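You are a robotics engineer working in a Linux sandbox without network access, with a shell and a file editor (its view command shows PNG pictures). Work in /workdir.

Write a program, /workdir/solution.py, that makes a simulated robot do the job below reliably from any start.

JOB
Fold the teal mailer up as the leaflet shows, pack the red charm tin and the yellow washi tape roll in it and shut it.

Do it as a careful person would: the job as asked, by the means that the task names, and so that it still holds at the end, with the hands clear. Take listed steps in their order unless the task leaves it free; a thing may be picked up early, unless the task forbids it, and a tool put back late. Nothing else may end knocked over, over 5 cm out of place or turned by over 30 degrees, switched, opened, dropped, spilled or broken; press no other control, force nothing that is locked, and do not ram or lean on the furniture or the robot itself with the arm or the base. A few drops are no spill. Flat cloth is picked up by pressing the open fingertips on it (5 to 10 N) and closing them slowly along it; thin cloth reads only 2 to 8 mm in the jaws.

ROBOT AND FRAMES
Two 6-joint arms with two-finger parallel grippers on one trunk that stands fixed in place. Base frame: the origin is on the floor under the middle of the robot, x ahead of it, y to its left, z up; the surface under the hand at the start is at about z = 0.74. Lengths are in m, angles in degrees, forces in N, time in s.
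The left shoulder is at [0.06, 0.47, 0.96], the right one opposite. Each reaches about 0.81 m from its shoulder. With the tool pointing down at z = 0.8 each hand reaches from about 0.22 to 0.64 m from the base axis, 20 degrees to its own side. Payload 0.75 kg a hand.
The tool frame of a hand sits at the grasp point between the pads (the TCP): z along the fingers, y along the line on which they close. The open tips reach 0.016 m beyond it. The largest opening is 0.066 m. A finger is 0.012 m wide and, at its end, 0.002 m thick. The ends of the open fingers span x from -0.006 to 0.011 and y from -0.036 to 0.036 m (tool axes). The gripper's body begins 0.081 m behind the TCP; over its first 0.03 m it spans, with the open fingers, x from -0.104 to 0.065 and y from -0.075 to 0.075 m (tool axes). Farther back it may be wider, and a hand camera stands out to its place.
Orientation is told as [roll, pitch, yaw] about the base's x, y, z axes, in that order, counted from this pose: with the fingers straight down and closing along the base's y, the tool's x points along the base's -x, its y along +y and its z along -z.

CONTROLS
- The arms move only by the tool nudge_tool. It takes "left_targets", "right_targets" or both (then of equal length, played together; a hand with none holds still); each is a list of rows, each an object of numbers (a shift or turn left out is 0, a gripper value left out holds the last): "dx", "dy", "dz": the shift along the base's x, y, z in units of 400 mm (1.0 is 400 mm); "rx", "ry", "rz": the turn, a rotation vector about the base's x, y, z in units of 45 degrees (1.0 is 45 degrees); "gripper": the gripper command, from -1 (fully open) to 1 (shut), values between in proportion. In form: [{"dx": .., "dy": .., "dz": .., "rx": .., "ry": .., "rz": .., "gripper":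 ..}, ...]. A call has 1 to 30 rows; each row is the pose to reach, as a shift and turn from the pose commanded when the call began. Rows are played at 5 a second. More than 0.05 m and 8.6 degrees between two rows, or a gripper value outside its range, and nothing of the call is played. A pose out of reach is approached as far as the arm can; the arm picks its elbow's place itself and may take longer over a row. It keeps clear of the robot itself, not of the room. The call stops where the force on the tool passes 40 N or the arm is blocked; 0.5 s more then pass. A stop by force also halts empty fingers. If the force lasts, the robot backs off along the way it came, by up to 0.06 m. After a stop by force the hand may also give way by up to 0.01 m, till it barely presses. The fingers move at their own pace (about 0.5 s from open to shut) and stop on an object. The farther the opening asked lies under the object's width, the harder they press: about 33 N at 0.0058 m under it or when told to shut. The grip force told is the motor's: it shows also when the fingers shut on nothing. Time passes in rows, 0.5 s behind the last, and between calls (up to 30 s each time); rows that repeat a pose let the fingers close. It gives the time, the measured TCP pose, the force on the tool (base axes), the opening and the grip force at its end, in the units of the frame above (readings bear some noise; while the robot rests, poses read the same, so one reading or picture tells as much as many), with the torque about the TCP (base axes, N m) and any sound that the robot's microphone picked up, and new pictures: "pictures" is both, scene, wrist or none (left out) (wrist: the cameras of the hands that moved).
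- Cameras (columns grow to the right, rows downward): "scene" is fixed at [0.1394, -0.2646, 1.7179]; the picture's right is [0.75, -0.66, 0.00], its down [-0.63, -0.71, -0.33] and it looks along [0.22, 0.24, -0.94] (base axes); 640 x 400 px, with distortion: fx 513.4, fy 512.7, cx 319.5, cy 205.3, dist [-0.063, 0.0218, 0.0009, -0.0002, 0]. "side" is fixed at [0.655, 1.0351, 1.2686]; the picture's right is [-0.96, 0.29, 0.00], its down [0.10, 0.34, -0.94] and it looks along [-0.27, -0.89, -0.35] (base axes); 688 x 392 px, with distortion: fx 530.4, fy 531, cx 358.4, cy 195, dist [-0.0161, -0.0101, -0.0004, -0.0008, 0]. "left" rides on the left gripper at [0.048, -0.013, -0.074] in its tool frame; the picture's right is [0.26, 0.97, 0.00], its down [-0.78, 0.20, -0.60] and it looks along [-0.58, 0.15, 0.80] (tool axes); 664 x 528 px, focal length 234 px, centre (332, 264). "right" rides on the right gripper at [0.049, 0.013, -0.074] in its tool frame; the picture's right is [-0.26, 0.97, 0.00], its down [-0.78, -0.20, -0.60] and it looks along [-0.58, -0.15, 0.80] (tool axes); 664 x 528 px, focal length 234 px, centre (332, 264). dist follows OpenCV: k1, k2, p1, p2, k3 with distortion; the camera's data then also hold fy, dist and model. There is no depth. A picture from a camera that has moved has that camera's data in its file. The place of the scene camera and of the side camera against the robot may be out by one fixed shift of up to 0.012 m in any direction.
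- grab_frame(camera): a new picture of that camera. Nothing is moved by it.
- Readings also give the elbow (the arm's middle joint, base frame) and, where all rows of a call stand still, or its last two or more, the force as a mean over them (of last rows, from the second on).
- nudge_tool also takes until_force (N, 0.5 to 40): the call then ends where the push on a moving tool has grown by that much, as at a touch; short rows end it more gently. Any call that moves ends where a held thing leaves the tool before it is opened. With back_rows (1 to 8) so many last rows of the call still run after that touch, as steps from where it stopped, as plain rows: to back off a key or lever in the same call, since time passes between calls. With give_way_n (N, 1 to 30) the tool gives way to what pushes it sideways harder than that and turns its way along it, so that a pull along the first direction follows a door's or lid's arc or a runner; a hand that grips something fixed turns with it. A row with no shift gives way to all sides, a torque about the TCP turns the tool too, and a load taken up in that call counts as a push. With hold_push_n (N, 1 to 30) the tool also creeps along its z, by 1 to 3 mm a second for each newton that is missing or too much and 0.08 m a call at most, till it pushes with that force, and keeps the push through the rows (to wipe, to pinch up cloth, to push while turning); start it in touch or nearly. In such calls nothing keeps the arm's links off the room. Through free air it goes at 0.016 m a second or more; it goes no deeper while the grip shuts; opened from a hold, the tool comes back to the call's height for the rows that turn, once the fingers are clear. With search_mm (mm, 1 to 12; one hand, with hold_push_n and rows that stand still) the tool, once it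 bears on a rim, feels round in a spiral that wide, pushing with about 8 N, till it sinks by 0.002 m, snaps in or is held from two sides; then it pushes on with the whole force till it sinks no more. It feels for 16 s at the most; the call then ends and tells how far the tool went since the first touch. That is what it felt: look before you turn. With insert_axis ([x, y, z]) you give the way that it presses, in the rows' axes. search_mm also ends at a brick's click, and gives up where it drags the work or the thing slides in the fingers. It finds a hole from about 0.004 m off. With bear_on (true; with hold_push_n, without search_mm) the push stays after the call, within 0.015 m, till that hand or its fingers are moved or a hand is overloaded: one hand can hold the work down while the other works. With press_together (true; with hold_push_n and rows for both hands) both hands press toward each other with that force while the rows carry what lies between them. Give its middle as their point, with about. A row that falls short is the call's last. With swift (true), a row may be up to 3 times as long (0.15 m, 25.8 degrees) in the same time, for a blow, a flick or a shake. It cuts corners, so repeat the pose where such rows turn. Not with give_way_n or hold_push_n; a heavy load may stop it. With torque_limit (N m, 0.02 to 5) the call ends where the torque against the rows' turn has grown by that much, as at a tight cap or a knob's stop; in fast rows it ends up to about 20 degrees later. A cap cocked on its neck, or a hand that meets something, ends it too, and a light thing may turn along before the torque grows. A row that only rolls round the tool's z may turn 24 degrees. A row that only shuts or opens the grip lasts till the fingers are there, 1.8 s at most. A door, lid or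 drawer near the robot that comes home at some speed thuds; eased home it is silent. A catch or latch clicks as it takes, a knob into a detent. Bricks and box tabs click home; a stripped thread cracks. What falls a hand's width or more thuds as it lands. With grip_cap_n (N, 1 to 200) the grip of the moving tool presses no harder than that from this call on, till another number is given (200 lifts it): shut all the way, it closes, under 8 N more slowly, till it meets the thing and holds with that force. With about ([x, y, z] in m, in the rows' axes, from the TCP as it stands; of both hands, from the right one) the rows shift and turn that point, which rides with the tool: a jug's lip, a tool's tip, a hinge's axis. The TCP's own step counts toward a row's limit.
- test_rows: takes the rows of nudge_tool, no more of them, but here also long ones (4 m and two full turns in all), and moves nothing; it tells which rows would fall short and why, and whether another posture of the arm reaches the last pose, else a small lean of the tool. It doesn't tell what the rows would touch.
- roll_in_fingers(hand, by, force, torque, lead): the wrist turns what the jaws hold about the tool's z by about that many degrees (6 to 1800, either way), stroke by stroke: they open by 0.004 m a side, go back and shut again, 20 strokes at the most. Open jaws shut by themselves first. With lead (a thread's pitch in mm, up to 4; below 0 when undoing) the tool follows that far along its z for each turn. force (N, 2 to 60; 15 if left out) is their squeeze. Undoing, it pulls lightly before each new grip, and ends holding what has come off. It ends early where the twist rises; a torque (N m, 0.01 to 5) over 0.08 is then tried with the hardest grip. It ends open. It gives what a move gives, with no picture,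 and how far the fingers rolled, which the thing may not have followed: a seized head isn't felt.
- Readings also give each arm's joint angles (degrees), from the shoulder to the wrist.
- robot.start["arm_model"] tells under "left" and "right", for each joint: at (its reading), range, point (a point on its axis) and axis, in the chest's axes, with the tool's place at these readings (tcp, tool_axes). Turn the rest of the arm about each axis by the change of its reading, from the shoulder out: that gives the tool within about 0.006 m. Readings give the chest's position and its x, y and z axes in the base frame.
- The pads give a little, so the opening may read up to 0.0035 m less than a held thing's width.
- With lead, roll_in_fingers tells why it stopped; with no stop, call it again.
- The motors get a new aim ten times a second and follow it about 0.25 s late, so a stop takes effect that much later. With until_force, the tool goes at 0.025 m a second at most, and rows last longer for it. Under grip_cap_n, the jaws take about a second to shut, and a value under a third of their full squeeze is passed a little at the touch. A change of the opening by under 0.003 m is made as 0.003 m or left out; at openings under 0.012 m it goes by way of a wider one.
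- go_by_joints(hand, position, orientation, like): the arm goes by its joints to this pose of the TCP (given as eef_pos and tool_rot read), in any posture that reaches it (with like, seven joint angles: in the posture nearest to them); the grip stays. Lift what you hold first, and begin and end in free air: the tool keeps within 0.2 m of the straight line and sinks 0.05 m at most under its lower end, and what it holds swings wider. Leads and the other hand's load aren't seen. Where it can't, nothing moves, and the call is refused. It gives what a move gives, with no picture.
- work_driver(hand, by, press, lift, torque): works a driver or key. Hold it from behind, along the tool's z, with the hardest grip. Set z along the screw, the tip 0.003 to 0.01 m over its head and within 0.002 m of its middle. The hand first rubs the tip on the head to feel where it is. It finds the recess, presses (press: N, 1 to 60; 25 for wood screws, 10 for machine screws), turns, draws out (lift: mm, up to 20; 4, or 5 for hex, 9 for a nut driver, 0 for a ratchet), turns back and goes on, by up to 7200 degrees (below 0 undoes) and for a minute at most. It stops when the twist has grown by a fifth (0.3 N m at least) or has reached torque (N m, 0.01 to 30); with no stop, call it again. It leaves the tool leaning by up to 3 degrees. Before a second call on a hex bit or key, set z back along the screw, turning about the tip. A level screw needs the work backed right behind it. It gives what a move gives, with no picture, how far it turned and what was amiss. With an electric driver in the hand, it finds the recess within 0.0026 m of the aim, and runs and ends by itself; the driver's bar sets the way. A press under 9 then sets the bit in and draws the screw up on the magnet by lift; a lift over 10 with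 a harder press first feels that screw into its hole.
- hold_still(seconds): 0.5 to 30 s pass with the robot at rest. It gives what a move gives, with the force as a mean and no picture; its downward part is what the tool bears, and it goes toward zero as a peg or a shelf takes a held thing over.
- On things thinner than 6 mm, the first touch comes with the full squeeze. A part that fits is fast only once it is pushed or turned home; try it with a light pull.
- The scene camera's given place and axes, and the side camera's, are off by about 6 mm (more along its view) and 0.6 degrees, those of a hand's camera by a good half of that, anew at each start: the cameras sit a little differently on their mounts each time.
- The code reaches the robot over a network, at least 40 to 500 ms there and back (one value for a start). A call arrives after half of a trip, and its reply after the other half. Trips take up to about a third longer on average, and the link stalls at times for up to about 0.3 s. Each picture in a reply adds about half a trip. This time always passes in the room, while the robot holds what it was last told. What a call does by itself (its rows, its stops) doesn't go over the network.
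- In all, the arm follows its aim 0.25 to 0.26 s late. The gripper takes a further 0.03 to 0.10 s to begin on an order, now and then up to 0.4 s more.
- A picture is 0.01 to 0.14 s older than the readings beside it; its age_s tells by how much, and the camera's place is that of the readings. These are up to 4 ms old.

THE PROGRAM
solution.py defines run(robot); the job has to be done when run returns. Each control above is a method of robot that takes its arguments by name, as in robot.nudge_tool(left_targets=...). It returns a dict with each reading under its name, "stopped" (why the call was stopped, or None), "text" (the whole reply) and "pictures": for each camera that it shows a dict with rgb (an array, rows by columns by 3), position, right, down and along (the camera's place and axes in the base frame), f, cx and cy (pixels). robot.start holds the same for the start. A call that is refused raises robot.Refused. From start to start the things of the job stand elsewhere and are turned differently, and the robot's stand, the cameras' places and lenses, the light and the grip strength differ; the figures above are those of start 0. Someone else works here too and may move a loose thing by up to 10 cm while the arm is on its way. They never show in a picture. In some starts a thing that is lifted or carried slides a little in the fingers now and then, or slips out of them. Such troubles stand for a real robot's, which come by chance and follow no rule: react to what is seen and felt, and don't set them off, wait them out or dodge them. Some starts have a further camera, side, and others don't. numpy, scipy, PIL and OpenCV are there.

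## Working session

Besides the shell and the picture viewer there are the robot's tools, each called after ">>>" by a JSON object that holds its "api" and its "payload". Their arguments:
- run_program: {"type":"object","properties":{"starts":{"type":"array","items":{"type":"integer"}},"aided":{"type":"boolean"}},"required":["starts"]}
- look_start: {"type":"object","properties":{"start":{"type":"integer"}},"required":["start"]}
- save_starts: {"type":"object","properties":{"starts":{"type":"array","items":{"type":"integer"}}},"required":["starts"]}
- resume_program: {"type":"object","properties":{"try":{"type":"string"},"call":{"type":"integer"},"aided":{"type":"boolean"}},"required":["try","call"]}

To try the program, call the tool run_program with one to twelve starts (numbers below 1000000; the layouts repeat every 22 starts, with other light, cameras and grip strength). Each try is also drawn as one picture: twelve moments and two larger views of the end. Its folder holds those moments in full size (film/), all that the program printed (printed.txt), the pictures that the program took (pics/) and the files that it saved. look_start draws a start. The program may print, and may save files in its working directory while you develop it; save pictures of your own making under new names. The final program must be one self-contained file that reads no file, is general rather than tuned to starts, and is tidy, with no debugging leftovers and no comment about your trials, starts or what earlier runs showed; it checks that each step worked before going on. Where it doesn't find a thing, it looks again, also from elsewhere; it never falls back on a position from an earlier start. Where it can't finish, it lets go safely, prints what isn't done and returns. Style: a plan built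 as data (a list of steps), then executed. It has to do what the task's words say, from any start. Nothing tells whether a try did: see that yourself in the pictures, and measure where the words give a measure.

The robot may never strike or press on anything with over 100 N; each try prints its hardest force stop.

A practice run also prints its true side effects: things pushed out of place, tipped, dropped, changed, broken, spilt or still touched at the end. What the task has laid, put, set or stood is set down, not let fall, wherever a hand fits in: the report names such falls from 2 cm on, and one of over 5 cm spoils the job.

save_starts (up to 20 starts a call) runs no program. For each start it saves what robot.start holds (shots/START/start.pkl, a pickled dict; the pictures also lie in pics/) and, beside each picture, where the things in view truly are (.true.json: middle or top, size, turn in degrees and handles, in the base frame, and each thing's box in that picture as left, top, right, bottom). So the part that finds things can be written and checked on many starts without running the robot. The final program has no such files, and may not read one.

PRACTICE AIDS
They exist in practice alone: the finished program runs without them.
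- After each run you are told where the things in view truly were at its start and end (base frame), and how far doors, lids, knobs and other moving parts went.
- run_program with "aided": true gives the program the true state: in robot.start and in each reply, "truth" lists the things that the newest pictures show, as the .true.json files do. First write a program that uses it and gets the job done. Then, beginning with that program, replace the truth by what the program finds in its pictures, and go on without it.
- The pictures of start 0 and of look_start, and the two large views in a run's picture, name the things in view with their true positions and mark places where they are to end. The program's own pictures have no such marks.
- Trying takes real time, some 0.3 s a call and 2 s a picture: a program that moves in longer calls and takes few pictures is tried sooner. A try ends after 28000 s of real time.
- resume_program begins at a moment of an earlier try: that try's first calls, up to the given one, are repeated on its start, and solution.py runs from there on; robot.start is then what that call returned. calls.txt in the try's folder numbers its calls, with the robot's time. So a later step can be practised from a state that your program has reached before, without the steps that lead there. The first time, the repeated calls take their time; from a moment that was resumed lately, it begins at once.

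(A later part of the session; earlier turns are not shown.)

```bash
cd /workdir; grep -c -i -E "truth|pickle|debug" solution.py; md5sum solution.py
```

```text
0
29d9010048047e9bbaafa9489a5e5b03  solution.py
```

>>> {"api": "run_program", "payload": {"starts": [210,211,212,213,214,215,216,217,218,219,220,221], "aided": false}}

```text
start 210: the program ran to its end; ended at 884 s after 530 calls; force stops 0; side effects: none; picture: runs/086_start210/film.png
truly, at the start (base frame, m): teal mailer middle [0.35, -0.04, 0.741], turned -82.0 degrees; red charm tin middle [0.463, -0.404, 0.749], turned -70.0 degrees; teal mailer inside top [0.354, -0.04, 0.743], turned -82.0 degrees; yellow washi tape roll middle [0.433, 0.264, 0.748], turned -112.0 degrees; teal mailer left wall top middle [0.329, 0.109, 0.741], turned to 0.0 degrees (shut 90.0, open 0.0); teal mailer left inner wall middle [0.324, 0.141, 0.741], turned to 0.0 degrees (shut 90.0, open 0.0); teal mailer left outer wall middle [0.333, 0.076, 0.741], turned to -0.0 degrees (shut 90.0, open 0.0); teal mailer left back ear middle [0.418, 0.08, 0.741], turned to 0.0 degrees (shut 90.0, open 0.0); teal mailer left front ear middle [0.251, 0.057, 0.741], turned to -0.0 degrees (shut 90.0, open 0.0); teal mailer right front ear middle [0.282, -0.161, 0.741], turned to -0.0 degrees (shut 90.0, open 0.0); teal mailer left lid wing middle [0.506, 0.081, 0.741], turned to 0.0 degrees (shut 90.0, open 0.0); teal mailer back wall middle [0.435, -0.028, 0.741], turned to -0.0 degrees (shut 90.0, open 0.0); teal mailer right outer wall middle [0.367, -0.157, 0.741], turned to -0.0 degrees (shut 90.0, open 0.0); teal mailer front wall middle [0.265, -0.052, 0.741], turned to 0.0 degrees (shut 90.0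, open 0.0); teal mailer right wall top middle [0.371, -0.19, 0.741], turned to 0.0 degrees (shut 90.0, open 0.0); teal mailer right inner wall middle [0.376, -0.222, 0.741], turned to 0.0 degrees (shut 90.0, open 0.0)
truly, at the end (base frame, m): teal mailer middle [0.341, -0.003, 0.741], turned -87.0 degrees; red charm tin middle [0.35, -0.033, 0.752], turned 6.0 degrees; teal mailer inside top [0.345, -0.003, 0.743], turned -87.0 degrees; yellow washi tape roll middle [0.343, 0.029, 0.751], turned -102.0 degrees; teal mailer right wall top middle [0.345, -0.089, 0.8], turned to 93.3 degrees (shut 90.0, open 0.0); teal mailer left wall top middle [0.337, 0.082, 0.8], turned to 90.7 degrees (shut 90.0, open 0.0); teal mailer right outer wall middle [0.345, -0.092, 0.771], turned to 89.5 degrees (shut 90.0, open 0.0); teal mailer right front ear middle [0.313, -0.09, 0.77], turned to 89.5 degrees (shut 90.0, open 0.0); teal mailer left outer wall middle [0.337, 0.085, 0.771], turned to 89.5 degrees (shut 90.0, open 0.0); teal mailer right inner wall middle [0.345, -0.085, 0.771], turned to 86.0 degrees (shut 90.0, open 0.0); teal mailer right lid wing middle [0.345, -0.079, 0.777], turned to 92.9 degrees (shut 90.0, open 0.0); teal mailer left inner wall middle [0.338, 0.078, 0.771], turned to 88.6 degrees (shut 90.0, open 0.0); teal mailer left front ear middle [0.306, 0.08, 0.77], turned to 89.5 degrees (shut 90.0, open 0.0); teal mailer right back ear middle [0.376, -0.087, 0.769], turned to 89.5 degrees (shut 90.0, open 0.0); teal mailer left lid wing middle [0.339, 0.072, 0.777], turned to 93.2 degrees (shut 90.0, open 0.0); teal mailer left back ear middle [0.369, 0.083, 0.769], turned to 89.5 degrees (shut 90.0, open 0.0)
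truly, parts that move: teal mailer left wall top turns from 90 (shut) to 0 (open) degrees: 0 at the start, -0.6 to 98.1 on the way, 90.7 at the end; teal mailer left inner wall turns from 90 (shut) to 0 (open) degrees: 0 at the start, 0 to 109.7 on the way, 88.6 at the end; teal mailer left outer wall turns from 90 (shut) to 0 (open) degrees: -0 at the start, -0.1 to 90.7 on the way, 89.5 at the end; teal mailer left back ear turns from 90 (shut) to 0 (open) degrees: 0 at the start, -16.3 to 149.4 on the way, 89.5 at the end; teal mailer left front ear turns from 90 (shut) to 0 (open) degrees: -0 at the start, -31 to 162.4 on the way, 89.5 at the end; teal mailer right front ear turns from 90 (shut) to 0 (open) degrees: -0 at the start, -30.9 to 158.7 on the way, 89.5 at the end; teal mailer left lid wing turns from 90 (shut) to 0 (open) degrees: 0 at the start, 0 to 159.5 on the way, 93.2 at the end; teal mailer back wall turns from 90 (shut) to 0 (open) degrees: -0 at the start, -0.1 to 143.5 on the way, 91 at the end
The mailer is folded, packed and shut.

start 211: the program ran to its end; ended at 922 s after 544 calls; force stops 0; side effects: none; picture: runs/086_start211/film.png
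truly, at the start (base frame, m): teal mailer middle [0.254, -0.015, 0.741], turned -82.0 degrees; red charm tin middle [0.33, -0.334, 0.749], turned -64.0 degrees; teal mailer inside top [0.258, -0.015, 0.743], turned -82.0 degrees; yellow washi tape roll middle [0.33, 0.298, 0.748], turned -88.0 degrees; teal mailer left back ear middle [0.322, 0.106, 0.741], turned to 0.0 degrees (shut 90.0, open 0.0); teal mailer left lid wing middle [0.409, 0.107, 0.741], turned to 0.0 degrees (shut 90.0, open 0.0); teal mailer left outer wall middle [0.237, 0.102, 0.741], turned to -0.0 degrees (shut 90.0, open 0.0); teal mailer left wall top middle [0.232, 0.134, 0.741], turned to 0.0 degrees (shut 90.0, open 0.0); teal mailer left inner wall middle [0.228, 0.166, 0.741], turned to 0.0 degrees (shut 90.0, open 0.0); teal mailer back wall middle [0.339, -0.003, 0.741], turned to -0.0 degrees (shut 90.0, open 0.0); teal mailer right inner wall middle [0.28, -0.196, 0.741], turned to 0.0 degrees (shut 90.0, open 0.0); teal mailer right wall top middle [0.276, -0.164, 0.741], turned to 0.0 degrees (shut 90.0, open 0.0); teal mailer lid middle [0.423, 0.009, 0.741], turned to -0.0 degrees (shut 90.0, open 0.0); teal mailer right back ear middle [0.354, -0.112, 0.741], turned to 0.0 degrees (shut 90.0, open 0.0); teal mailer right outer wall middle [0.271, -0.132, 0.741], turned to -0.0 degrees (shut 90.0, open 0.0); teal mailer left front ear middle [0.154, 0.081, 0.741], turned to -0.0 degrees (shut 90.0, open 0.0)
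truly, at the end (base frame, m): teal mailer middle [0.342, -0.003, 0.741], turned -87.0 degrees; red charm tin middle [0.349, -0.032, 0.752], turned -175.0 degrees; teal mailer inside top [0.346, -0.003, 0.743], turned -87.0 degrees; yellow washi tape roll middle [0.34, 0.033, 0.751], turned 104.0 degrees; teal mailer right wall top middle [0.346, -0.088, 0.8], turned to 92.9 degrees (shut 90.0, open 0.0); teal mailer left wall top middle [0.338, 0.082, 0.8], turned to 91.2 degrees (shut 90.0, open 0.0); teal mailer right outer wall middle [0.346, -0.091, 0.771], turned to 89.5 degrees (shut 90.0, open 0.0); teal mailer right front ear middle [0.314, -0.089, 0.77], turned to 89.5 degrees (shut 90.0, open 0.0); teal mailer right inner wall middle [0.345, -0.084, 0.771], turned to 86.4 degrees (shut 90.0, open 0.0); teal mailer left outer wall middle [0.337, 0.086, 0.771], turned to 89.5 degrees (shut 90.0, open 0.0); teal mailer right lid wing middle [0.346, -0.079, 0.777], turned to 92.5 degrees (shut 90.0, open 0.0); teal mailer right back ear middle [0.377, -0.086, 0.769], turned to 89.5 degrees (shut 90.0, open 0.0); teal mailer left inner wall middle [0.338, 0.078, 0.771], turned to 88.1 degrees (shut 90.0, open 0.0); teal mailer left back ear middle [0.368, 0.084, 0.769], turned to 89.5 degrees (shut 90.0, open 0.0); teal mailer left lid wing middle [0.338, 0.073, 0.777], turned to 91.8 degrees (shut 90.0, open 0.0); teal mailer left front ear middle [0.306, 0.081, 0.77], turned to 89.5 degrees (shut 90.0, open 0.0)
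truly, parts that move: teal mailer left back ear turns from 90 (shut) to 0 (open) degrees: 0 at the start, -22.5 to 147 on the way, 89.5 at the end; teal mailer left lid wing turns from 90 (shut) to 0 (open) degrees: 0 at the start, 0 to 157 on the way, 91.8 at the end; teal mailer left outer wall turns from 90 (shut) to 0 (open) degrees: -0 at the start, -0.1 to 90.8 on the way, 89.5 at the end; teal mailer left wall top turns from 90 (shut) to 0 (open) degrees: 0 at the start, -0.5 to 97.9 on the way, 91.2 at the end; teal mailer left inner wall turns from 90 (shut) to 0 (open) degrees: 0 at the start, 0 to 108.7 on the way, 88.1 at the end; teal mailer back wall turns from 90 (shut) to 0 (open) degrees: -0 at the start, -0 to 145.9 on the way, 91.2 at the end; teal mailer right inner wall turns from 90 (shut) to 0 (open) degrees: 0 at the start, 0 to 109.6 on the way, 86.4 at the end; teal mailer right wall top turns from 90 (shut) to 0 (open) degrees: 0 at the start, -0.5 to 98.7 on the way, 92.9 at the end
fold the left ears in: the mailer is not seen where it should be
The mailer is folded, packed and shut.

start 212: the program ran to its end; ended at 897 s after 544 calls; force stops 0; side effects: none; picture: runs/086_start212/film.png
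truly, at the start (base frame, m): teal mailer middle [0.339, 0.015, 0.741], turned -92.0 degrees; red charm tin middle [0.441, -0.289, 0.749], turned -128.0 degrees; teal mailer inside top [0.343, 0.015, 0.743], turned -92.0 degrees; yellow washi tape roll middle [0.452, 0.327, 0.748], turned -77.0 degrees; teal mailer right outer wall middle [0.335, -0.103, 0.741], turned to -0.0 degrees (shut 90.0, open 0.0); teal mailer right wall top middle [0.334, -0.136, 0.741], turned to 0.0 degrees (shut 90.0, open 0.0); teal mailer right inner wall middle [0.333, -0.168, 0.741], turned to 0.0 degrees (shut 90.0, open 0.0); teal mailer right front ear middle [0.25, -0.092, 0.741], turned to -0.0 degrees (shut 90.0, open 0.0); teal mailer right back ear middle [0.42, -0.098, 0.741], turned to 0.0 degrees (shut 90.0, open 0.0); teal mailer left wall top middle [0.344, 0.165, 0.741], turned to 0.0 degrees (shut 90.0, open 0.0); teal mailer left outer wall middle [0.343, 0.133, 0.741], turned to -0.0 degrees (shut 90.0, open 0.0); teal mailer left inner wall middle [0.345, 0.198, 0.741], turned to 0.0 degrees (shut 90.0, open 0.0); teal mailer left front ear middle [0.258, 0.127, 0.741], turned to -0.0 degrees (shut 90.0, open 0.0); teal mailer front wall middle [0.253, 0.018, 0.741], turned to 0.0 degrees (shut 90.0, open 0.0); teal mailer back wall middle [0.425, 0.012, 0.741], turned to -0.0 degrees (shut 90.0, open 0.0); teal mailer left back ear middle [0.427, 0.122, 0.741], turned to 0.0 degrees (shut 90.0, open 0.0)
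truly, at the end (base frame, m): teal mailer middle [0.354, -0.005, 0.741], turned -88.0 degrees; red charm tin middle [0.362, -0.034, 0.752], turned 5.0 degrees; teal mailer inside top [0.358, -0.005, 0.743], turned -88.0 degrees; yellow washi tape roll middle [0.353, 0.03, 0.751], turned -78.0 degrees; teal mailer right wall top middle [0.358, -0.09, 0.8], turned to 93.5 degrees (shut 90.0, open 0.0); teal mailer left wall top middle [0.35, 0.08, 0.8], turned to 91.9 degrees (shut 90.0, open 0.0); teal mailer right outer wall middle [0.358, -0.093, 0.771], turned to 89.5 degrees (shut 90.0, open 0.0); teal mailer right front ear middle [0.326, -0.091, 0.77], turned to 89.5 degrees (shut 90.0, open 0.0); teal mailer left outer wall middle [0.35, 0.083, 0.771], turned to 89.5 degrees (shut 90.0, open 0.0); teal mailer right inner wall middle [0.357, -0.086, 0.771], turned to 85.8 degrees (shut 90.0, open 0.0); teal mailer right lid wing middle [0.358, -0.082, 0.776], turned to 90.9 degrees (shut 90.0, open 0.0); teal mailer left inner wall middle [0.35, 0.076, 0.771], turned to 87.4 degrees (shut 90.0, open 0.0); teal mailer right back ear middle [0.389, -0.089, 0.769], turned to 89.5 degrees (shut 90.0, open 0.0); teal mailer left back ear middle [0.381, 0.081, 0.769], turned to 89.5 degrees (shut 90.0, open 0.0); teal mailer left lid wing middle [0.351, 0.071, 0.777], turned to 91.6 degrees (shut 90.0, open 0.0); teal mailer left front ear middle [0.318, 0.079, 0.77], turned to 89.5 degrees (shut 90.0, open 0.0)
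truly, parts that move: teal mailer right outer wall turns from 90 (shut) to 0 (open) degrees: -0 at the start, -0.1 to 90.5 on the way, 89.5 at the end; teal mailer right wall top turns from 90 (shut) to 0 (open) degrees: 0 at the start, -0.5 to 99.4 on the way, 93.5 at the end; teal mailer right inner wall turns from 90 (shut) to 0 (open) degrees: 0 at the start, 0 to 99.3 on the way, 85.8 at the end; teal mailer right front ear turns from 90 (shut) to 0 (open) degrees: -0 at the start, -41 to 161.8 on the way, 89.5 at the end; teal mailer right back ear turns from 90 (shut) to 0 (open) degrees: 0 at the start, -23.7 to 146.5 on the way, 89.5 at the end; teal mailer left wall top turns from 90 (shut) to 0 (open) degrees: 0 at the start, -0.5 to 97.4 on the way, 91.9 at the end; teal mailer left outer wall turns from 90 (shut) to 0 (open) degrees: -0 at the start, -0.1 to 91 on the way, 89.5 at the end; teal mailer left inner wall turns from 90 (shut) to 0 (open) degrees: 0 at the start, 0 to 110 on the way, 87.4 at the end
pack the yellow washi tape roll: the yellow washi tape roll is not in the fingers as it should be
The mailer is folded, packed and shut.

start 213: the program ran to its end; ended at 911 s after 535 calls; force stops 0; side effects: none; picture: runs/086_start213/film.png
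truly, at the start (base frame, m): teal mailer middle [0.265, -0.03, 0.741], turned -79.0 degrees; red charm tin middle [0.351, -0.346, 0.749], turned -56.0 degrees; teal mailer inside top [0.269, -0.029, 0.743], turned -79.0 degrees; yellow washi tape roll middle [0.336, 0.278, 0.748], turned -79.0 degrees; teal mailer left back ear middle [0.326, 0.094, 0.741], turned to 0.0 degrees (shut 90.0, open 0.0); teal mailer left lid wing middle [0.413, 0.101, 0.741], turned to 0.0 degrees (shut 90.0, open 0.0); teal mailer back wall middle [0.349, -0.013, 0.741], turned to -0.0 degrees (shut 90.0, open 0.0); teal mailer left outer wall middle [0.241, 0.085, 0.741], turned to -0.0 degrees (shut 90.0, open 0.0); teal mailer lid middle [0.432, 0.004, 0.741], turned to -0.0 degrees (shut 90.0, open 0.0); teal mailer left wall top middle [0.235, 0.118, 0.741], turned to 0.0 degrees (shut 90.0, open 0.0); teal mailer left inner wall middle [0.228, 0.149, 0.741], turned to 0.0 degrees (shut 90.0, open 0.0); teal mailer right inner wall middle [0.301, -0.21, 0.741], turned to 0.0 degrees (shut 90.0, open 0.0); teal mailer right wall top middle [0.295, -0.178, 0.741], turned to 0.0 degrees (shut 90.0, open 0.0); teal mailer right back ear middle [0.37, -0.121, 0.741], turned to 0.0 degrees (shut 90.0, open 0.0); teal mailer right outer wall middle [0.288, -0.146, 0.741], turned to -0.0 degrees (shut 90.0, open 0.0); teal mailer tuck flap middle [0.511, 0.02, 0.741], turned to -0.0 degrees (shut 90.0, open 0.0)
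truly, at the end (base frame, m): teal mailer middle [0.341, -0.003, 0.741], turned -87.0 degrees; red charm tin middle [0.35, -0.034, 0.752], turned 5.0 degrees; teal mailer inside top [0.345, -0.003, 0.743], turned -87.0 degrees; yellow washi tape roll middle [0.341, 0.029, 0.751], turned -70.0 degrees; teal mailer left wall top middle [0.337, 0.082, 0.8], turned to 92.6 degrees (shut 90.0, open 0.0); teal mailer right wall top middle [0.345, -0.089, 0.8], turned to 92.9 degrees (shut 90.0, open 0.0); teal mailer left outer wall middle [0.337, 0.085, 0.771], turned to 89.5 degrees (shut 90.0, open 0.0); teal mailer right outer wall middle [0.345, -0.092, 0.771], turned to 89.5 degrees (shut 90.0, open 0.0); teal mailer left inner wall middle [0.337, 0.078, 0.771], turned to 86.7 degrees (shut 90.0, open 0.0); teal mailer left back ear middle [0.368, 0.083, 0.769], turned to 89.5 degrees (shut 90.0, open 0.0); teal mailer right front ear middle [0.313, -0.09, 0.77], turned to 89.5 degrees (shut 90.0, open 0.0); teal mailer left lid wing middle [0.338, 0.072, 0.777], turned to 93.4 degrees (shut 90.0, open 0.0); teal mailer right inner wall middle [0.345, -0.085, 0.771], turned to 86.4 degrees (shut 90.0, open 0.0); teal mailer right lid wing middle [0.345, -0.079, 0.777], turned to 93.4 degrees (shut 90.0, open 0.0); teal mailer right back ear middle [0.376, -0.087, 0.769], turned to 89.5 degrees (shut 90.0, open 0.0); teal mailer lid middle [0.342, -0.003, 0.798], turned to 91.4 degrees (shut 90.0, open 0.0)
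truly, parts that move: teal mailer left back ear turns from 90 (shut) to 0 (open) degrees: 0 at the start, -22.3 to 147.4 on the way, 89.5 at the end; teal mailer left lid wing turns from 90 (shut) to 0 (open) degrees: 0 at the start, 0 to 159.6 on the way, 93.4 at the end; teal mailer back wall turns from 90 (shut) to 0 (open) degrees: -0 at the start, -0 to 145.8 on the way, 90.9 at the end; teal mailer left outer wall turns from 90 (shut) to 0 (open) degrees: -0 at the start, -0.1 to 91 on the way, 89.5 at the end; teal mailer lid turns from 90 (shut) to 0 (open) degrees: -0 at the start, -3.6 to 91.5 on the way, 91.4 at the end; teal mailer left wall top turns from 90 (shut) to 0 (open) degrees: 0 at the start, -0.5 to 98 on the way, 92.6 at the end; teal mailer left inner wall turns from 90 (shut) to 0 (open) degrees: 0 at the start, 0 to 110.8 on the way, 86.7 at the end; teal mailer right inner wall turns from 90 (shut) to 0 (open) degrees: 0 at the start, 0 to 99.1 on the way, 86.4 at the end
The mailer is folded, packed and shut.

start 214: the program ran to its end; ended at 918 s after 536 calls; force stops 0; side effects: none; picture: runs/086_start214/film.png
truly, at the start (base frame, m): teal mailer middle [0.349, 0.088, 0.741], turned -80.0 degrees; red charm tin middle [0.438, -0.181, 0.749], turned -80.0 degrees; teal mailer inside top [0.353, 0.089, 0.743], turned -80.0 degrees; yellow washi tape roll middle [0.427, 0.418, 0.748], turned -81.0 degrees; teal mailer right front ear middle [0.285, -0.035, 0.741], turned to -0.0 degrees (shut 90.0, open 0.0); teal mailer right outer wall middle [0.37, -0.028, 0.741], turned to -0.0 degrees (shut 90.0, open 0.0); teal mailer right wall top middle [0.376, -0.061, 0.741], turned to 0.0 degrees (shut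 90.0, open 0.0); teal mailer right inner wall middle [0.382, -0.092, 0.741], turned to 0.0 degrees (shut 90.0, open 0.0); teal mailer front wall middle [0.265, 0.073, 0.741], turned to 0.0 degrees (shut 90.0, open 0.0); teal mailer left inner wall middle [0.317, 0.268, 0.741], turned to 0.0 degrees (shut 90.0, open 0.0); teal mailer left wall top middle [0.322, 0.236, 0.741], turned to 0.0 degrees (shut 90.0, open 0.0); teal mailer left outer wall middle [0.328, 0.204, 0.741], turned to -0.0 degrees (shut 90.0, open 0.0); teal mailer left back ear middle [0.413, 0.211, 0.741], turned to 0.0 degrees (shut 90.0, open 0.0); teal mailer right back ear middle [0.452, -0.005, 0.741], turned to 0.0 degrees (shut 90.0, open 0.0); teal mailer left front ear middle [0.246, 0.181, 0.741], turned to -0.0 degrees (shut 90.0, open 0.0); teal mailer left lid wing middle [0.5, 0.215, 0.741], turned to 0.0 degrees (shut 90.0, open 0.0)
truly, at the end (base frame, m): teal mailer middle [0.351, 0.0, 0.741], turned -88.0 degrees; red charm tin middle [0.358, -0.034, 0.752], turned 6.0 degrees; teal mailer inside top [0.355, 0.001, 0.743], turned -88.0 degrees; yellow washi tape roll middle [0.352, 0.034, 0.751], turned -80.0 degrees; teal mailer right wall top middle [0.354, -0.085, 0.8], turned to 93.6 degrees (shut 90.0, open 0.0); teal mailer left wall top middle [0.348, 0.086, 0.8], turned to 91.0 degrees (shut 90.0, open 0.0); teal mailer right outer wall middle [0.354, -0.088, 0.771], turned to 89.5 degrees (shut 90.0, open 0.0); teal mailer left outer wall middle [0.347, 0.089, 0.771], turned to 89.5 degrees (shut 90.0, open 0.0); teal mailer right front ear middle [0.322, -0.086, 0.77], turned to 89.5 degrees (shut 90.0, open 0.0); teal mailer right inner wall middle [0.354, -0.081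, 0.771], turned to 85.7 degrees (shut 90.0, open 0.0); teal mailer left inner wall middle [0.348, 0.082, 0.771], turned to 88.3 degrees (shut 90.0, open 0.0); teal mailer right lid wing middle [0.354, -0.076, 0.777], turned to 91.9 degrees (shut 90.0, open 0.0); teal mailer left front ear middle [0.316, 0.084, 0.77], turned to 89.5 degrees (shut 90.0, open 0.0); teal mailer left back ear middle [0.379, 0.087, 0.769], turned to 89.5 degrees (shut 90.0, open 0.0); teal mailer left lid wing middle [0.349, 0.076, 0.777], turned to 92.7 degrees (shut 90.0, open 0.0); teal mailer right back ear middle [0.385, -0.083, 0.769], turned to 89.5 degrees (shut 90.0, open 0.0)
truly, parts that move: teal mailer right front ear turns from 90 (shut) to 0 (open) degrees: -0 at the start, -35.6 to 161.8 on the way, 89.5 at the end; teal mailer right outer wall turns from 90 (shut) to 0 (open) degrees: -0 at the start, -0.1 to 90.5 on the way, 89.5 at the end; teal mailer right wall top turns from 90 (shut) to 0 (open) degrees: 0 at the start, -0.5 to 99.4 on the way, 93.6 at the end; teal mailer right inner wall turns from 90 (shut) to 0 (open) degrees: 0 at the start, 0 to 101.8 on the way, 85.7 at the end; teal mailer front wall turns from 90 (shut) to 0 (open) degrees: 0 at the start, 0 to 148.6 on the way, 89.3 at the end; teal mailer left inner wall turns from 90 (shut) to 0 (open) degrees: 0 at the start, 0 to 109.1 on the way, 88.3 at the end; teal mailer left wall top turns from 90 (shut) to 0 (open) degrees: 0 at the start, -0.6 to 98.1 on the way, 91 at the end; teal mailer left outer wall turns from 90 (shut) to 0 (open) degrees: -0 at the start, -0.1 to 90.6 on the way, 89.5 at the end
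The mailer is folded, packed and shut.

start 215: the program ran to its end; ended at 973 s after 541 calls; force stops 0; side effects: none; picture: runs/086_start215/film.png
truly, at the start (base frame, m): teal mailer middle [0.31, -0.105, 0.741], turned -86.0 degrees; red charm tin middle [0.399, -0.434, 0.749], turned -114.0 degrees; teal mailer inside top [0.314, -0.105, 0.743], turned -86.0 degrees; yellow washi tape roll middle [0.414, 0.204, 0.748], turned -90.0 degrees; teal mailer left inner wall middle [0.297, 0.077, 0.741], turned to 0.0 degrees (shut 90.0, open 0.0); teal mailer left wall top middle [0.299, 0.045, 0.741], turned to 0.0 degrees (shut 90.0, open 0.0); teal mailer left back ear middle [0.387, 0.01, 0.741], turned to 0.0 degrees (shut 90.0, open 0.0); teal mailer left outer wall middle [0.302, 0.012, 0.741], turned to -0.0 degrees (shut 90.0, open 0.0); teal mailer right back ear middle [0.402, -0.209, 0.741], turned to 0.0 degrees (shut 90.0, open 0.0); teal mailer right inner wall middle [0.322, -0.288, 0.741], turned to 0.0 degrees (shut 90.0, open 0.0); teal mailer right wall top middle [0.32, -0.256, 0.741], turned to 0.0 degrees (shut 90.0, open 0.0); teal mailer right outer wall middle [0.318, -0.223, 0.741], turned to -0.0 degrees (shut 90.0, open 0.0); teal mailer left lid wing middle [0.474, 0.005, 0.741], turned to 0.0 degrees (shut 90.0, open 0.0); teal mailer left front ear middle [0.218, -0.002, 0.741], turned to -0.0 degrees (shut 90.0, open 0.0); teal mailer right lid wing middle [0.487, -0.192, 0.741], turned to 0.0 degrees (shut 90.0, open 0.0); teal mailer back wall middle [0.396, -0.1, 0.741], turned to -0.0 degrees (shut 90.0, open 0.0)
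truly, at the end (base frame, m): teal mailer middle [0.338, -0.009, 0.741], turned -89.0 degrees; red charm tin middle [0.341, -0.039, 0.752], turned 3.0 degrees; teal mailer inside top [0.342, -0.009, 0.743], turned -89.0 degrees; yellow washi tape roll middle [0.337, 0.026, 0.751], turned -81.0 degrees; teal mailer right wall top middle [0.339, -0.095, 0.8], turned to 93.0 degrees (shut 90.0, open 0.0); teal mailer left wall top middle [0.337, 0.076, 0.8], turned to 92.0 degrees (shut 90.0, open 0.0); teal mailer right outer wall middle [0.339, -0.098, 0.771], turned to 89.5 degrees (shut 90.0, open 0.0); teal mailer right front ear middle [0.307, -0.095, 0.77], turned to 89.5 degrees (shut 90.0, open 0.0); teal mailer right inner wall middle [0.339, -0.091, 0.771], turned to 86.3 degrees (shut 90.0, open 0.0); teal mailer left outer wall middle [0.337, 0.079, 0.771], turned to 89.5 degrees (shut 90.0, open 0.0); teal mailer right lid wing middle [0.34, -0.085, 0.777], turned to 92.3 degrees (shut 90.0, open 0.0); teal mailer right back ear middle [0.37, -0.094, 0.769], turned to 89.5 degrees (shut 90.0, open 0.0); teal mailer left inner wall middle [0.337, 0.072, 0.771], turned to 87.3 degrees (shut 90.0, open 0.0); teal mailer left front ear middle [0.305, 0.075, 0.77], turned to 89.5 degrees (shut 90.0, open 0.0); teal mailer left back ear middle [0.368, 0.076, 0.769], turned to 89.5 degrees (shut 90.0, open 0.0); teal mailer left lid wing middle [0.337, 0.067, 0.777], turned to 92.4 degrees (shut 90.0, open 0.0)
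truly, parts that move: teal mailer left inner wall turns from 90 (shut) to 0 (open) degrees: 0 at the start, 0 to 107.8 on the way, 87.3 at the end; teal mailer left wall top turns from 90 (shut) to 0 (open) degrees: 0 at the start, -0.5 to 97.9 on the way, 92 at the end; teal mailer left back ear turns from 90 (shut) to 0 (open) degrees: 0 at the start, -22.9 to 146.7 on the way, 89.5 at the end; teal mailer left outer wall turns from 90 (shut) to 0 (open) degrees: -0 at the start, -0.1 to 90.7 on the way, 89.5 at the end; teal mailer right back ear turns from 90 (shut) to 0 (open) degrees: 0 at the start, -24 to 145.3 on the way, 89.5 at the end; teal mailer right inner wall turns from 90 (shut) to 0 (open) degrees: 0 at the start, 0 to 106.9 on the way, 86.3 at the end; teal mailer right wall top turns from 90 (shut) to 0 (open) degrees: 0 at the start, -0.6 to 99.1 on the way, 93 at the end; teal mailer right outer wall turns from 90 (shut) to 0 (open) degrees: -0 at the start, -0.1 to 90.5 on the way, 89.5 at the end
The mailer is folded, packed and shut.

start 216: the program ran to its end; ended at 938 s after 509 calls; force stops 0; side effects: none; picture: runs/086_start216/film.png
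truly, at the start (base frame, m): teal mailer middle [0.248, 0.009, 0.741], turned -98.0 degrees; red charm tin middle [0.378, -0.346, 0.749], turned -76.0 degrees; teal mailer inside top [0.252, 0.008, 0.743], turned -98.0 degrees; yellow washi tape roll middle [0.348, 0.338, 0.748], turned -62.0 degrees; teal mailer left back ear middle [0.348, 0.105, 0.741], turned to 0.0 degrees (shut 90.0, open 0.0); teal mailer left inner wall middle [0.274, 0.19, 0.741], turned to 0.0 degrees (shut 90.0, open 0.0); teal mailer left wall top middle [0.27, 0.158, 0.741], turned to 0.0 degrees (shut 90.0, open 0.0); teal mailer left lid wing middle [0.432, 0.082, 0.741], turned to 0.0 degrees (shut 90.0, open 0.0); teal mailer left outer wall middle [0.265, 0.125, 0.741], turned to -0.0 degrees (shut 90.0, open 0.0); teal mailer back wall middle [0.334, -0.004, 0.741], turned to -0.0 degrees (shut 90.0, open 0.0); teal mailer right outer wall middle [0.232, -0.108, 0.741], turned to -0.0 degrees (shut 90.0, open 0.0); teal mailer right back ear middle [0.317, -0.112, 0.741], turned to 0.0 degrees (shut 90.0, open 0.0); teal mailer right wall top middle [0.227, -0.141, 0.741], turned to 0.0 degrees (shut 90.0, open 0.0); teal mailer lid middle [0.417, -0.015, 0.741], turned to -0.0 degrees (shut 90.0, open 0.0); teal mailer left front ear middle [0.18, 0.129, 0.741], turned to -0.0 degrees (shut 90.0, open 0.0); teal mailer right inner wall middle [0.223, -0.173, 0.741], turned to 0.0 degrees (shut 90.0, open 0.0)
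truly, at the end (base frame, m): teal mailer middle [0.348, -0.001, 0.741], turned -89.0 degrees; red charm tin middle [0.355, -0.035, 0.752], turned 6.0 degrees; teal mailer inside top [0.352, -0.001, 0.743], turned -89.0 degrees; yellow washi tape roll middle [0.349, 0.031, 0.751], turned -60.0 degrees; teal mailer right wall top middle [0.349, -0.087, 0.8], turned to 91.9 degrees (shut 90.0, open 0.0); teal mailer left wall top middle [0.347, 0.084, 0.8], turned to 92.7 degrees (shut 90.0, open 0.0); teal mailer right outer wall middle [0.349, -0.09, 0.771], turned to 89.5 degrees (shut 90.0, open 0.0); teal mailer left outer wall middle [0.347, 0.087, 0.771], turned to 89.5 degrees (shut 90.0, open 0.0); teal mailer right inner wall middle [0.349, -0.083, 0.771], turned to 87.4 degrees (shut 90.0, open 0.0); teal mailer left front ear middle [0.315, 0.083, 0.77], turned to 89.5 degrees (shut 90.0, open 0.0); teal mailer left inner wall middle [0.347, 0.08, 0.771], turned to 86.6 degrees (shut 90.0, open 0.0); teal mailer right lid wing middle [0.349, -0.077, 0.777], turned to 93.8 degrees (shut 90.0, open 0.0); teal mailer left lid wing middle [0.347, 0.075, 0.777], turned to 91.8 degrees (shut 90.0, open 0.0); teal mailer left back ear middle [0.378, 0.084, 0.769], turned to 89.5 degrees (shut 90.0, open 0.0); teal mailer right back ear middle [0.38, -0.086, 0.769], turned to 89.5 degrees (shut 90.0, open 0.0); teal mailer lid middle [0.348, -0.001, 0.798], turned to 91.2 degrees (shut 90.0, open 0.0)
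truly, parts that move: teal mailer left back ear turns from 90 (shut) to 0 (open) degrees: 0 at the start, -22.2 to 146.2 on the way, 89.5 at the end; teal mailer left inner wall turns from 90 (shut) to 0 (open) degrees: 0 at the start, 0 to 111.6 on the way, 86.6 at the end; teal mailer left wall top turns from 90 (shut) to 0 (open) degrees: 0 at the start, -0.5 to 98.5 on the way, 92.7 at the end; teal mailer left lid wing turns from 90 (shut) to 0 (open) degrees: 0 at the start, 0 to 157.1 on the way, 91.8 at the end; teal mailer left outer wall turns from 90 (shut) to 0 (open) degrees: -0 at the start, -0.1 to 90.8 on the way, 89.5 at the end; teal mailer back wall turns from 90 (shut) to 0 (open) degrees: -0 at the start, -0.1 to 145.7 on the way, 91.2 at the end; teal mailer right outer wall turns from 90 (shut) to 0 (open) degrees: -0 at the start, -0.1 to 90.5 on the way, 89.5 at the end; teal mailer right back ear turns from 90 (shut) to 0 (open) degrees: 0 at the start, -23.7 to 150 on the way, 89.5 at the end
The mailer is folded, packed and shut.

start 217: the program ran to its end; ended at 915 s after 530 calls; force stops 0; side effects: none; picture: runs/086_start217/film.png
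truly, at the start (base frame, m): teal mailer middle [0.351, 0.036, 0.741], turned -95.0 degrees; red charm tin middle [0.399, -0.3, 0.749], turned -104.0 degrees; teal mailer inside top [0.355, 0.035, 0.743], turned -95.0 degrees; yellow washi tape roll middle [0.412, 0.369, 0.748], turned -105.0 degrees; teal mailer left outer wall middle [0.361, 0.153, 0.741], turned to -0.0 degrees (shut 90.0, open 0.0); teal mailer left front ear middle [0.276, 0.152, 0.741], turned to -0.0 degrees (shut 90.0, open 0.0); teal mailer left wall top middle [0.363, 0.186, 0.741], turned to 0.0 degrees (shut 90.0, open 0.0); teal mailer left inner wall middle [0.366, 0.218, 0.741], turned to 0.0 degrees (shut 90.0, open 0.0); teal mailer front wall middle [0.265, 0.043, 0.741], turned to 0.0 degrees (shut 90.0, open 0.0); teal mailer left back ear middle [0.444, 0.138, 0.741], turned to 0.0 degrees (shut 90.0, open 0.0); teal mailer back wall middle [0.437, 0.028, 0.741], turned to -0.0 degrees (shut 90.0, open 0.0); teal mailer right front ear middle [0.257, -0.067, 0.741], turned to -0.0 degrees (shut 90.0, open 0.0); teal mailer right outer wall middle [0.341, -0.082, 0.741], turned to -0.0 degrees (shut 90.0, open 0.0); teal mailer right wall top middle [0.338, -0.115, 0.741], turned to 0.0 degrees (shut 90.0, open 0.0); teal mailer right inner wall middle [0.336, -0.147, 0.741], turned to 0.0 degrees (shut 90.0, open 0.0); teal mailer left lid wing middle [0.53, 0.12, 0.741], turned to 0.0 degrees (shut 90.0, open 0.0)
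truly, at the end (base frame, m): teal mailer middle [0.352, -0.002, 0.741], turned -90.0 degrees; red charm tin middle [0.358, -0.031, 0.752], turned 3.0 degrees; teal mailer inside top [0.356, -0.002, 0.743], turned -90.0 degrees; yellow washi tape roll middle [0.353, 0.031, 0.751], turned -102.0 degrees; teal mailer right wall top middle [0.352, -0.087, 0.8], turned to 91.7 degrees (shut 90.0, open 0.0); teal mailer left wall top middle [0.351, 0.083, 0.8], turned to 92.4 degrees (shut 90.0, open 0.0); teal mailer right outer wall middle [0.352, -0.091, 0.771], turned to 89.5 degrees (shut 90.0, open 0.0); teal mailer left outer wall middle [0.351, 0.087, 0.771], turned to 89.5 degrees (shut 90.0, open 0.0); teal mailer right front ear middle [0.321, -0.087, 0.77], turned to 89.5 degrees (shut 90.0, open 0.0); teal mailer right inner wall middle [0.352, -0.083, 0.771], turned to 87.6 degrees (shut 90.0, open 0.0); teal mailer right lid wing middle [0.353, -0.079, 0.776], turned to 90.7 degrees (shut 90.0, open 0.0); teal mailer left front ear middle [0.319, 0.083, 0.77], turned to 89.5 degrees (shut 90.0, open 0.0); teal mailer left inner wall middle [0.351, 0.079, 0.771], turned to 86.9 degrees (shut 90.0, open 0.0); teal mailer left lid wing middle [0.352, 0.074, 0.777], turned to 92.1 degrees (shut 90.0, open 0.0); teal mailer right back ear middle [0.383, -0.087, 0.769], turned to 89.5 degrees (shut 90.0, open 0.0); teal mailer left back ear middle [0.382, 0.083, 0.769], turned to 89.5 degrees (shut 90.0, open 0.0)
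truly, parts that move: teal mailer left outer wall turns from 90 (shut) to 0 (open) degrees: -0 at the start, -0.1 to 90.6 on the way, 89.5 at the end; teal mailer left front ear turns from 90 (shut) to 0 (open) degrees: -0 at the start, -27.7 to 160.9 on the way, 89.5 at the end; teal mailer left wall top turns from 90 (shut) to 0 (open) degrees: 0 at the start, -0.5 to 98.2 on the way, 92.4 at the end; teal mailer left inner wall turns from 90 (shut) to 0 (open) degrees: 0 at the start, 0 to 110.2 on the way, 86.9 at the end; teal mailer front wall turns from 90 (shut) to 0 (open) degrees: 0 at the start, 0 to 146.3 on the way, 89.3 at the end; teal mailer left back ear turns from 90 (shut) to 0 (open) degrees: 0 at the start, -19.3 to 146.1 on the way, 89.5 at the end; teal mailer back wall turns from 90 (shut) to 0 (open) degrees: -0 at the start, -0 to 144.7 on the way, 91.3 at the end; teal mailer right front ear turns from 90 (shut) to 0 (open) degrees: -0 at the start, -27.7 to 161 on the way, 89.5 at the end
The mailer is folded, packed and shut.

start 218: the program ran to its end; ended at 1015 s after 544 calls; force stops 0; side effects: none; picture: runs/086_start218/film.png
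truly, at the start (base frame, m): teal mailer middle [0.298, -0.004, 0.741], turned -97.0 degrees; red charm tin middle [0.331, -0.314, 0.749], turned -78.0 degrees; teal mailer inside top [0.302, -0.004, 0.743], turned -97.0 degrees; yellow washi tape roll middle [0.397, 0.328, 0.748], turned -63.0 degrees; teal mailer left inner wall middle [0.321, 0.178, 0.741], turned to 0.0 degrees (shut 90.0, open 0.0); teal mailer left wall top middle [0.317, 0.146, 0.741], turned to 0.0 degrees (shut 90.0, open 0.0); teal mailer left outer wall middle [0.312, 0.113, 0.741], turned to -0.0 degrees (shut 90.0, open 0.0); teal mailer left back ear middle [0.395, 0.095, 0.741], turned to 0.0 degrees (shut 90.0, open 0.0); teal mailer left front ear middle [0.227, 0.116, 0.741], turned to -0.0 degrees (shut 90.0, open 0.0); teal mailer left lid wing middle [0.48, 0.073, 0.741], turned to 0.0 degrees (shut 90.0, open 0.0); teal mailer right outer wall middle [0.283, -0.121, 0.741], turned to -0.0 degrees (shut 90.0, open 0.0); teal mailer right wall top middle [0.279, -0.153, 0.741], turned to 0.0 degrees (shut 90.0, open 0.0); teal mailer right front ear middle [0.2, -0.102, 0.741], turned to -0.0 degrees (shut 90.0, open 0.0); teal mailer right inner wall middle [0.275, -0.185, 0.741], turned to 0.0 degrees (shut 90.0, open 0.0); teal mailer right back ear middle [0.368, -0.123, 0.741], turned to 0.0 degrees (shut 90.0, open 0.0); teal mailer back wall middle [0.383, -0.015, 0.741], turned to -0.0 degrees (shut 90.0, open 0.0)
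truly, at the end (base frame, m): teal mailer middle [0.345, -0.006, 0.741], turned -87.0 degrees; red charm tin middle [0.354, -0.033, 0.752], turned -174.0 degrees; teal mailer inside top [0.349, -0.006, 0.743], turned -87.0 degrees; yellow washi tape roll middle [0.343, 0.029, 0.751], turned -61.0 degrees; teal mailer right wall top middle [0.349, -0.092, 0.8], turned to 93.2 degrees (shut 90.0, open 0.0); teal mailer left wall top middle [0.34, 0.079, 0.8], turned to 91.7 degrees (shut 90.0, open 0.0); teal mailer right outer wall middle [0.349, -0.095, 0.771], turned to 89.5 degrees (shut 90.0, open 0.0); teal mailer right front ear middle [0.317, -0.093, 0.77], turned to 89.5 degrees (shut 90.0, open 0.0); teal mailer right inner wall middle [0.349, -0.088, 0.771], turned to 86.1 degrees (shut 90.0, open 0.0); teal mailer right lid wing middle [0.349, -0.083, 0.776], turned to 91.6 degrees (shut 90.0, open 0.0); teal mailer left outer wall middle [0.34, 0.082, 0.771], turned to 89.5 degrees (shut 90.0, open 0.0); teal mailer right back ear middle [0.38, -0.09, 0.769], turned to 89.5 degrees (shut 90.0, open 0.0); teal mailer left inner wall middle [0.341, 0.075, 0.771], turned to 87.6 degrees (shut 90.0, open 0.0); teal mailer left back ear middle [0.371, 0.08, 0.769], turned to 89.5 degrees (shut 90.0, open 0.0); teal mailer left front ear middle [0.309, 0.077, 0.77], turned to 89.5 degrees (shut 90.0, open 0.0); teal mailer left lid wing middle [0.341, 0.069, 0.777], turned to 93.7 degrees (shut 90.0, open 0.0)
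truly, parts that move: teal mailer left inner wall turns from 90 (shut) to 0 (open) degrees: 0 at the start, 0 to 110.7 on the way, 87.6 at the end; teal mailer left wall top turns from 90 (shut) to 0 (open) degrees: 0 at the start, -0.5 to 98.4 on the way, 91.7 at the end; teal mailer left outer wall turns from 90 (shut) to 0 (open) degrees: -0 at the start, -0.1 to 90.7 on the way, 89.5 at the end; teal mailer left back ear turns from 90 (shut) to 0 (open) degrees: 0 at the start, -21.9 to 144.8 on the way, 89.5 at the end; teal mailer left front ear turns from 90 (shut) to 0 (open) degrees: -0 at the start, -29.5 to 161.3 on the way, 89.5 at the end; teal mailer left lid wing turns from 90 (shut) to 0 (open) degrees: 0 at the start, 0 to 159.7 on the way, 93.7 at the end; teal mailer right outer wall turns from 90 (shut) to 0 (open) degrees: -0 at the start, -0.1 to 90.5 on the way, 89.5 at the end; teal mailer right wall top turns from 90 (shut) to 0 (open) degrees: 0 at the start, -0.5 to 99.5 on the way, 93.2 at the end
The mailer is folded, packed and shut.

start 219: the program ran to its end; ended at 883 s after 525 calls; force stops 0; side effects: none; picture: runs/086_start219/film.png
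truly, at the start (base frame, m): teal mailer middle [0.249, -0.054, 0.741], turned -106.0 degrees; red charm tin middle [0.372, -0.353, 0.749], turned -59.0 degrees; teal mailer inside top [0.253, -0.055, 0.743], turned -106.0 degrees; yellow washi tape roll middle [0.368, 0.278, 0.748], turned -88.0 degrees; teal mailer left outer wall middle [0.281, 0.06, 0.741], turned to -0.0 degrees (shut 90.0, open 0.0); teal mailer right back ear middle [0.3, -0.183, 0.741], turned to 0.0 degrees (shut 90.0, open 0.0); teal mailer left wall top middle [0.29, 0.091, 0.741], turned to 0.0 degrees (shut 90.0, open 0.0); teal mailer left back ear middle [0.361, 0.029, 0.741], turned to 0.0 degrees (shut 90.0, open 0.0); teal mailer left inner wall middle [0.299, 0.122, 0.741], turned to 0.0 degrees (shut 90.0, open 0.0); teal mailer right lid wing middle [0.387, -0.196, 0.741], turned to 0.0 degrees (shut 90.0, open 0.0); teal mailer left front ear middle [0.198, 0.075, 0.741], turned to -0.0 degrees (shut 90.0, open 0.0); teal mailer right outer wall middle [0.217, -0.167, 0.741], turned to -0.0 degrees (shut 90.0, open 0.0); teal mailer back wall middle [0.332, -0.077, 0.741], turned to -0.0 degrees (shut 90.0, open 0.0); teal mailer right wall top middle [0.208, -0.199, 0.741], turned to 0.0 degrees (shut 90.0, open 0.0); teal mailer right inner wall middle [0.199, -0.23, 0.741], turned to 0.0 degrees (shut 90.0, open 0.0); teal mailer lid middle [0.413, -0.101, 0.741], turned to -0.0 degrees (shut 90.0, open 0.0)
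truly, at the end (base frame, m): teal mailer middle [0.343, 0.001, 0.741], turned -87.0 degrees; red charm tin middle [0.349, -0.032, 0.752], turned 4.0 degrees; teal mailer inside top [0.347, 0.001, 0.743], turned -87.0 degrees; yellow washi tape roll middle [0.343, 0.032, 0.751], turned -73.0 degrees; teal mailer left wall top middle [0.338, 0.086, 0.8], turned to 92.8 degrees (shut 90.0, open 0.0); teal mailer right wall top middle [0.347, -0.084, 0.8], turned to 92.6 degrees (shut 90.0, open 0.0); teal mailer left outer wall middle [0.338, 0.089, 0.771], turned to 89.5 degrees (shut 90.0, open 0.0); teal mailer right outer wall middle [0.347, -0.088, 0.771], turned to 89.5 degrees (shut 90.0, open 0.0); teal mailer left inner wall middle [0.339, 0.082, 0.771], turned to 86.5 degrees (shut 90.0, open 0.0); teal mailer right inner wall middle [0.347, -0.08, 0.771], turned to 86.7 degrees (shut 90.0, open 0.0); teal mailer left back ear middle [0.369, 0.087, 0.769], turned to 89.5 degrees (shut 90.0, open 0.0); teal mailer left lid wing middle [0.339, 0.077, 0.777], turned to 92.0 degrees (shut 90.0, open 0.0); teal mailer left front ear middle [0.307, 0.084, 0.77], turned to 89.5 degrees (shut 90.0, open 0.0); teal mailer right lid wing middle [0.347, -0.075, 0.777], turned to 94.0 degrees (shut 90.0, open 0.0); teal mailer right back ear middle [0.378, -0.083, 0.769], turned to 89.5 degrees (shut 90.0, open 0.0); teal mailer lid middle [0.343, 0.001, 0.798], turned to 91.3 degrees (shut 90.0, open 0.0)
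truly, parts that move: teal mailer left outer wall turns from 90 (shut) to 0 (open) degrees: -0 at the start, -0.1 to 90.6 on the way, 89.5 at the end; teal mailer right back ear turns from 90 (shut) to 0 (open) degrees: 0 at the start, -24.4 to 147.9 on the way, 89.5 at the end; teal mailer left wall top turns from 90 (shut) to 0 (open) degrees: 0 at the start, -0.5 to 98 on the way, 92.8 at the end; teal mailer left back ear turns from 90 (shut) to 0 (open) degrees: 0 at the start, -23 to 147.9 on the way, 89.5 at the end; teal mailer left inner wall turns from 90 (shut) to 0 (open) degrees: 0 at the start, 0 to 112.1 on the way, 86.5 at the end; teal mailer right lid wing turns from 90 (shut) to 0 (open) degrees: 0 at the start, 0 to 160.8 on the way, 94 at the end; teal mailer left front ear turns from 90 (shut) to 0 (open) degrees: -0 at the start, -43.1 to 161.6 on the way, 89.5 at the end; teal mailer right outer wall turns from 90 (shut) to 0 (open) degrees: -0 at the start, -0.1 to 90.5 on the way, 89.5 at the end
The mailer is folded, packed and shut.

start 220: the program ran to its end; ended at 959 s after 562 calls; force stops 0; side effects: none; picture: runs/086_start220/film.png
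truly, at the start (base frame, m): teal mailer middle [0.265, -0.062, 0.741], turned -82.0 degrees; red charm tin middle [0.362, -0.361, 0.749], turned -57.0 degrees; teal mailer inside top [0.269, -0.061, 0.743], turned -82.0 degrees; yellow washi tape roll middle [0.327, 0.247, 0.748], turned -96.0 degrees; teal mailer left back ear middle [0.332, 0.059, 0.741], turned to 0.0 degrees (shut 90.0, open 0.0); teal mailer left lid wing middle [0.42, 0.061, 0.741], turned to 0.0 degrees (shut 90.0, open 0.0); teal mailer left outer wall middle [0.247, 0.055, 0.741], turned to -0.0 degrees (shut 90.0, open 0.0); teal mailer left wall top middle [0.243, 0.087, 0.741], turned to 0.0 degrees (shut 90.0, open 0.0); teal mailer back wall middle [0.35, -0.049, 0.741], turned to -0.0 degrees (shut 90.0, open 0.0); teal mailer left inner wall middle [0.238, 0.119, 0.741], turned to 0.0 degrees (shut 90.0, open 0.0); teal mailer lid middle [0.433, -0.037, 0.741], turned to -0.0 degrees (shut 90.0, open 0.0); teal mailer right inner wall middle [0.292, -0.243, 0.741], turned to 0.0 degrees (shut 90.0, open 0.0); teal mailer right wall top middle [0.287, -0.211, 0.741], turned to 0.0 degrees (shut 90.0, open 0.0); teal mailer right back ear middle [0.365, -0.158, 0.741], turned to 0.0 degrees (shut 90.0, open 0.0); teal mailer right outer wall middle [0.282, -0.179, 0.741], turned to -0.0 degrees (shut 90.0, open 0.0); teal mailer tuck flap middle [0.513, -0.025, 0.741], turned to -0.0 degrees (shut 90.0, open 0.0)
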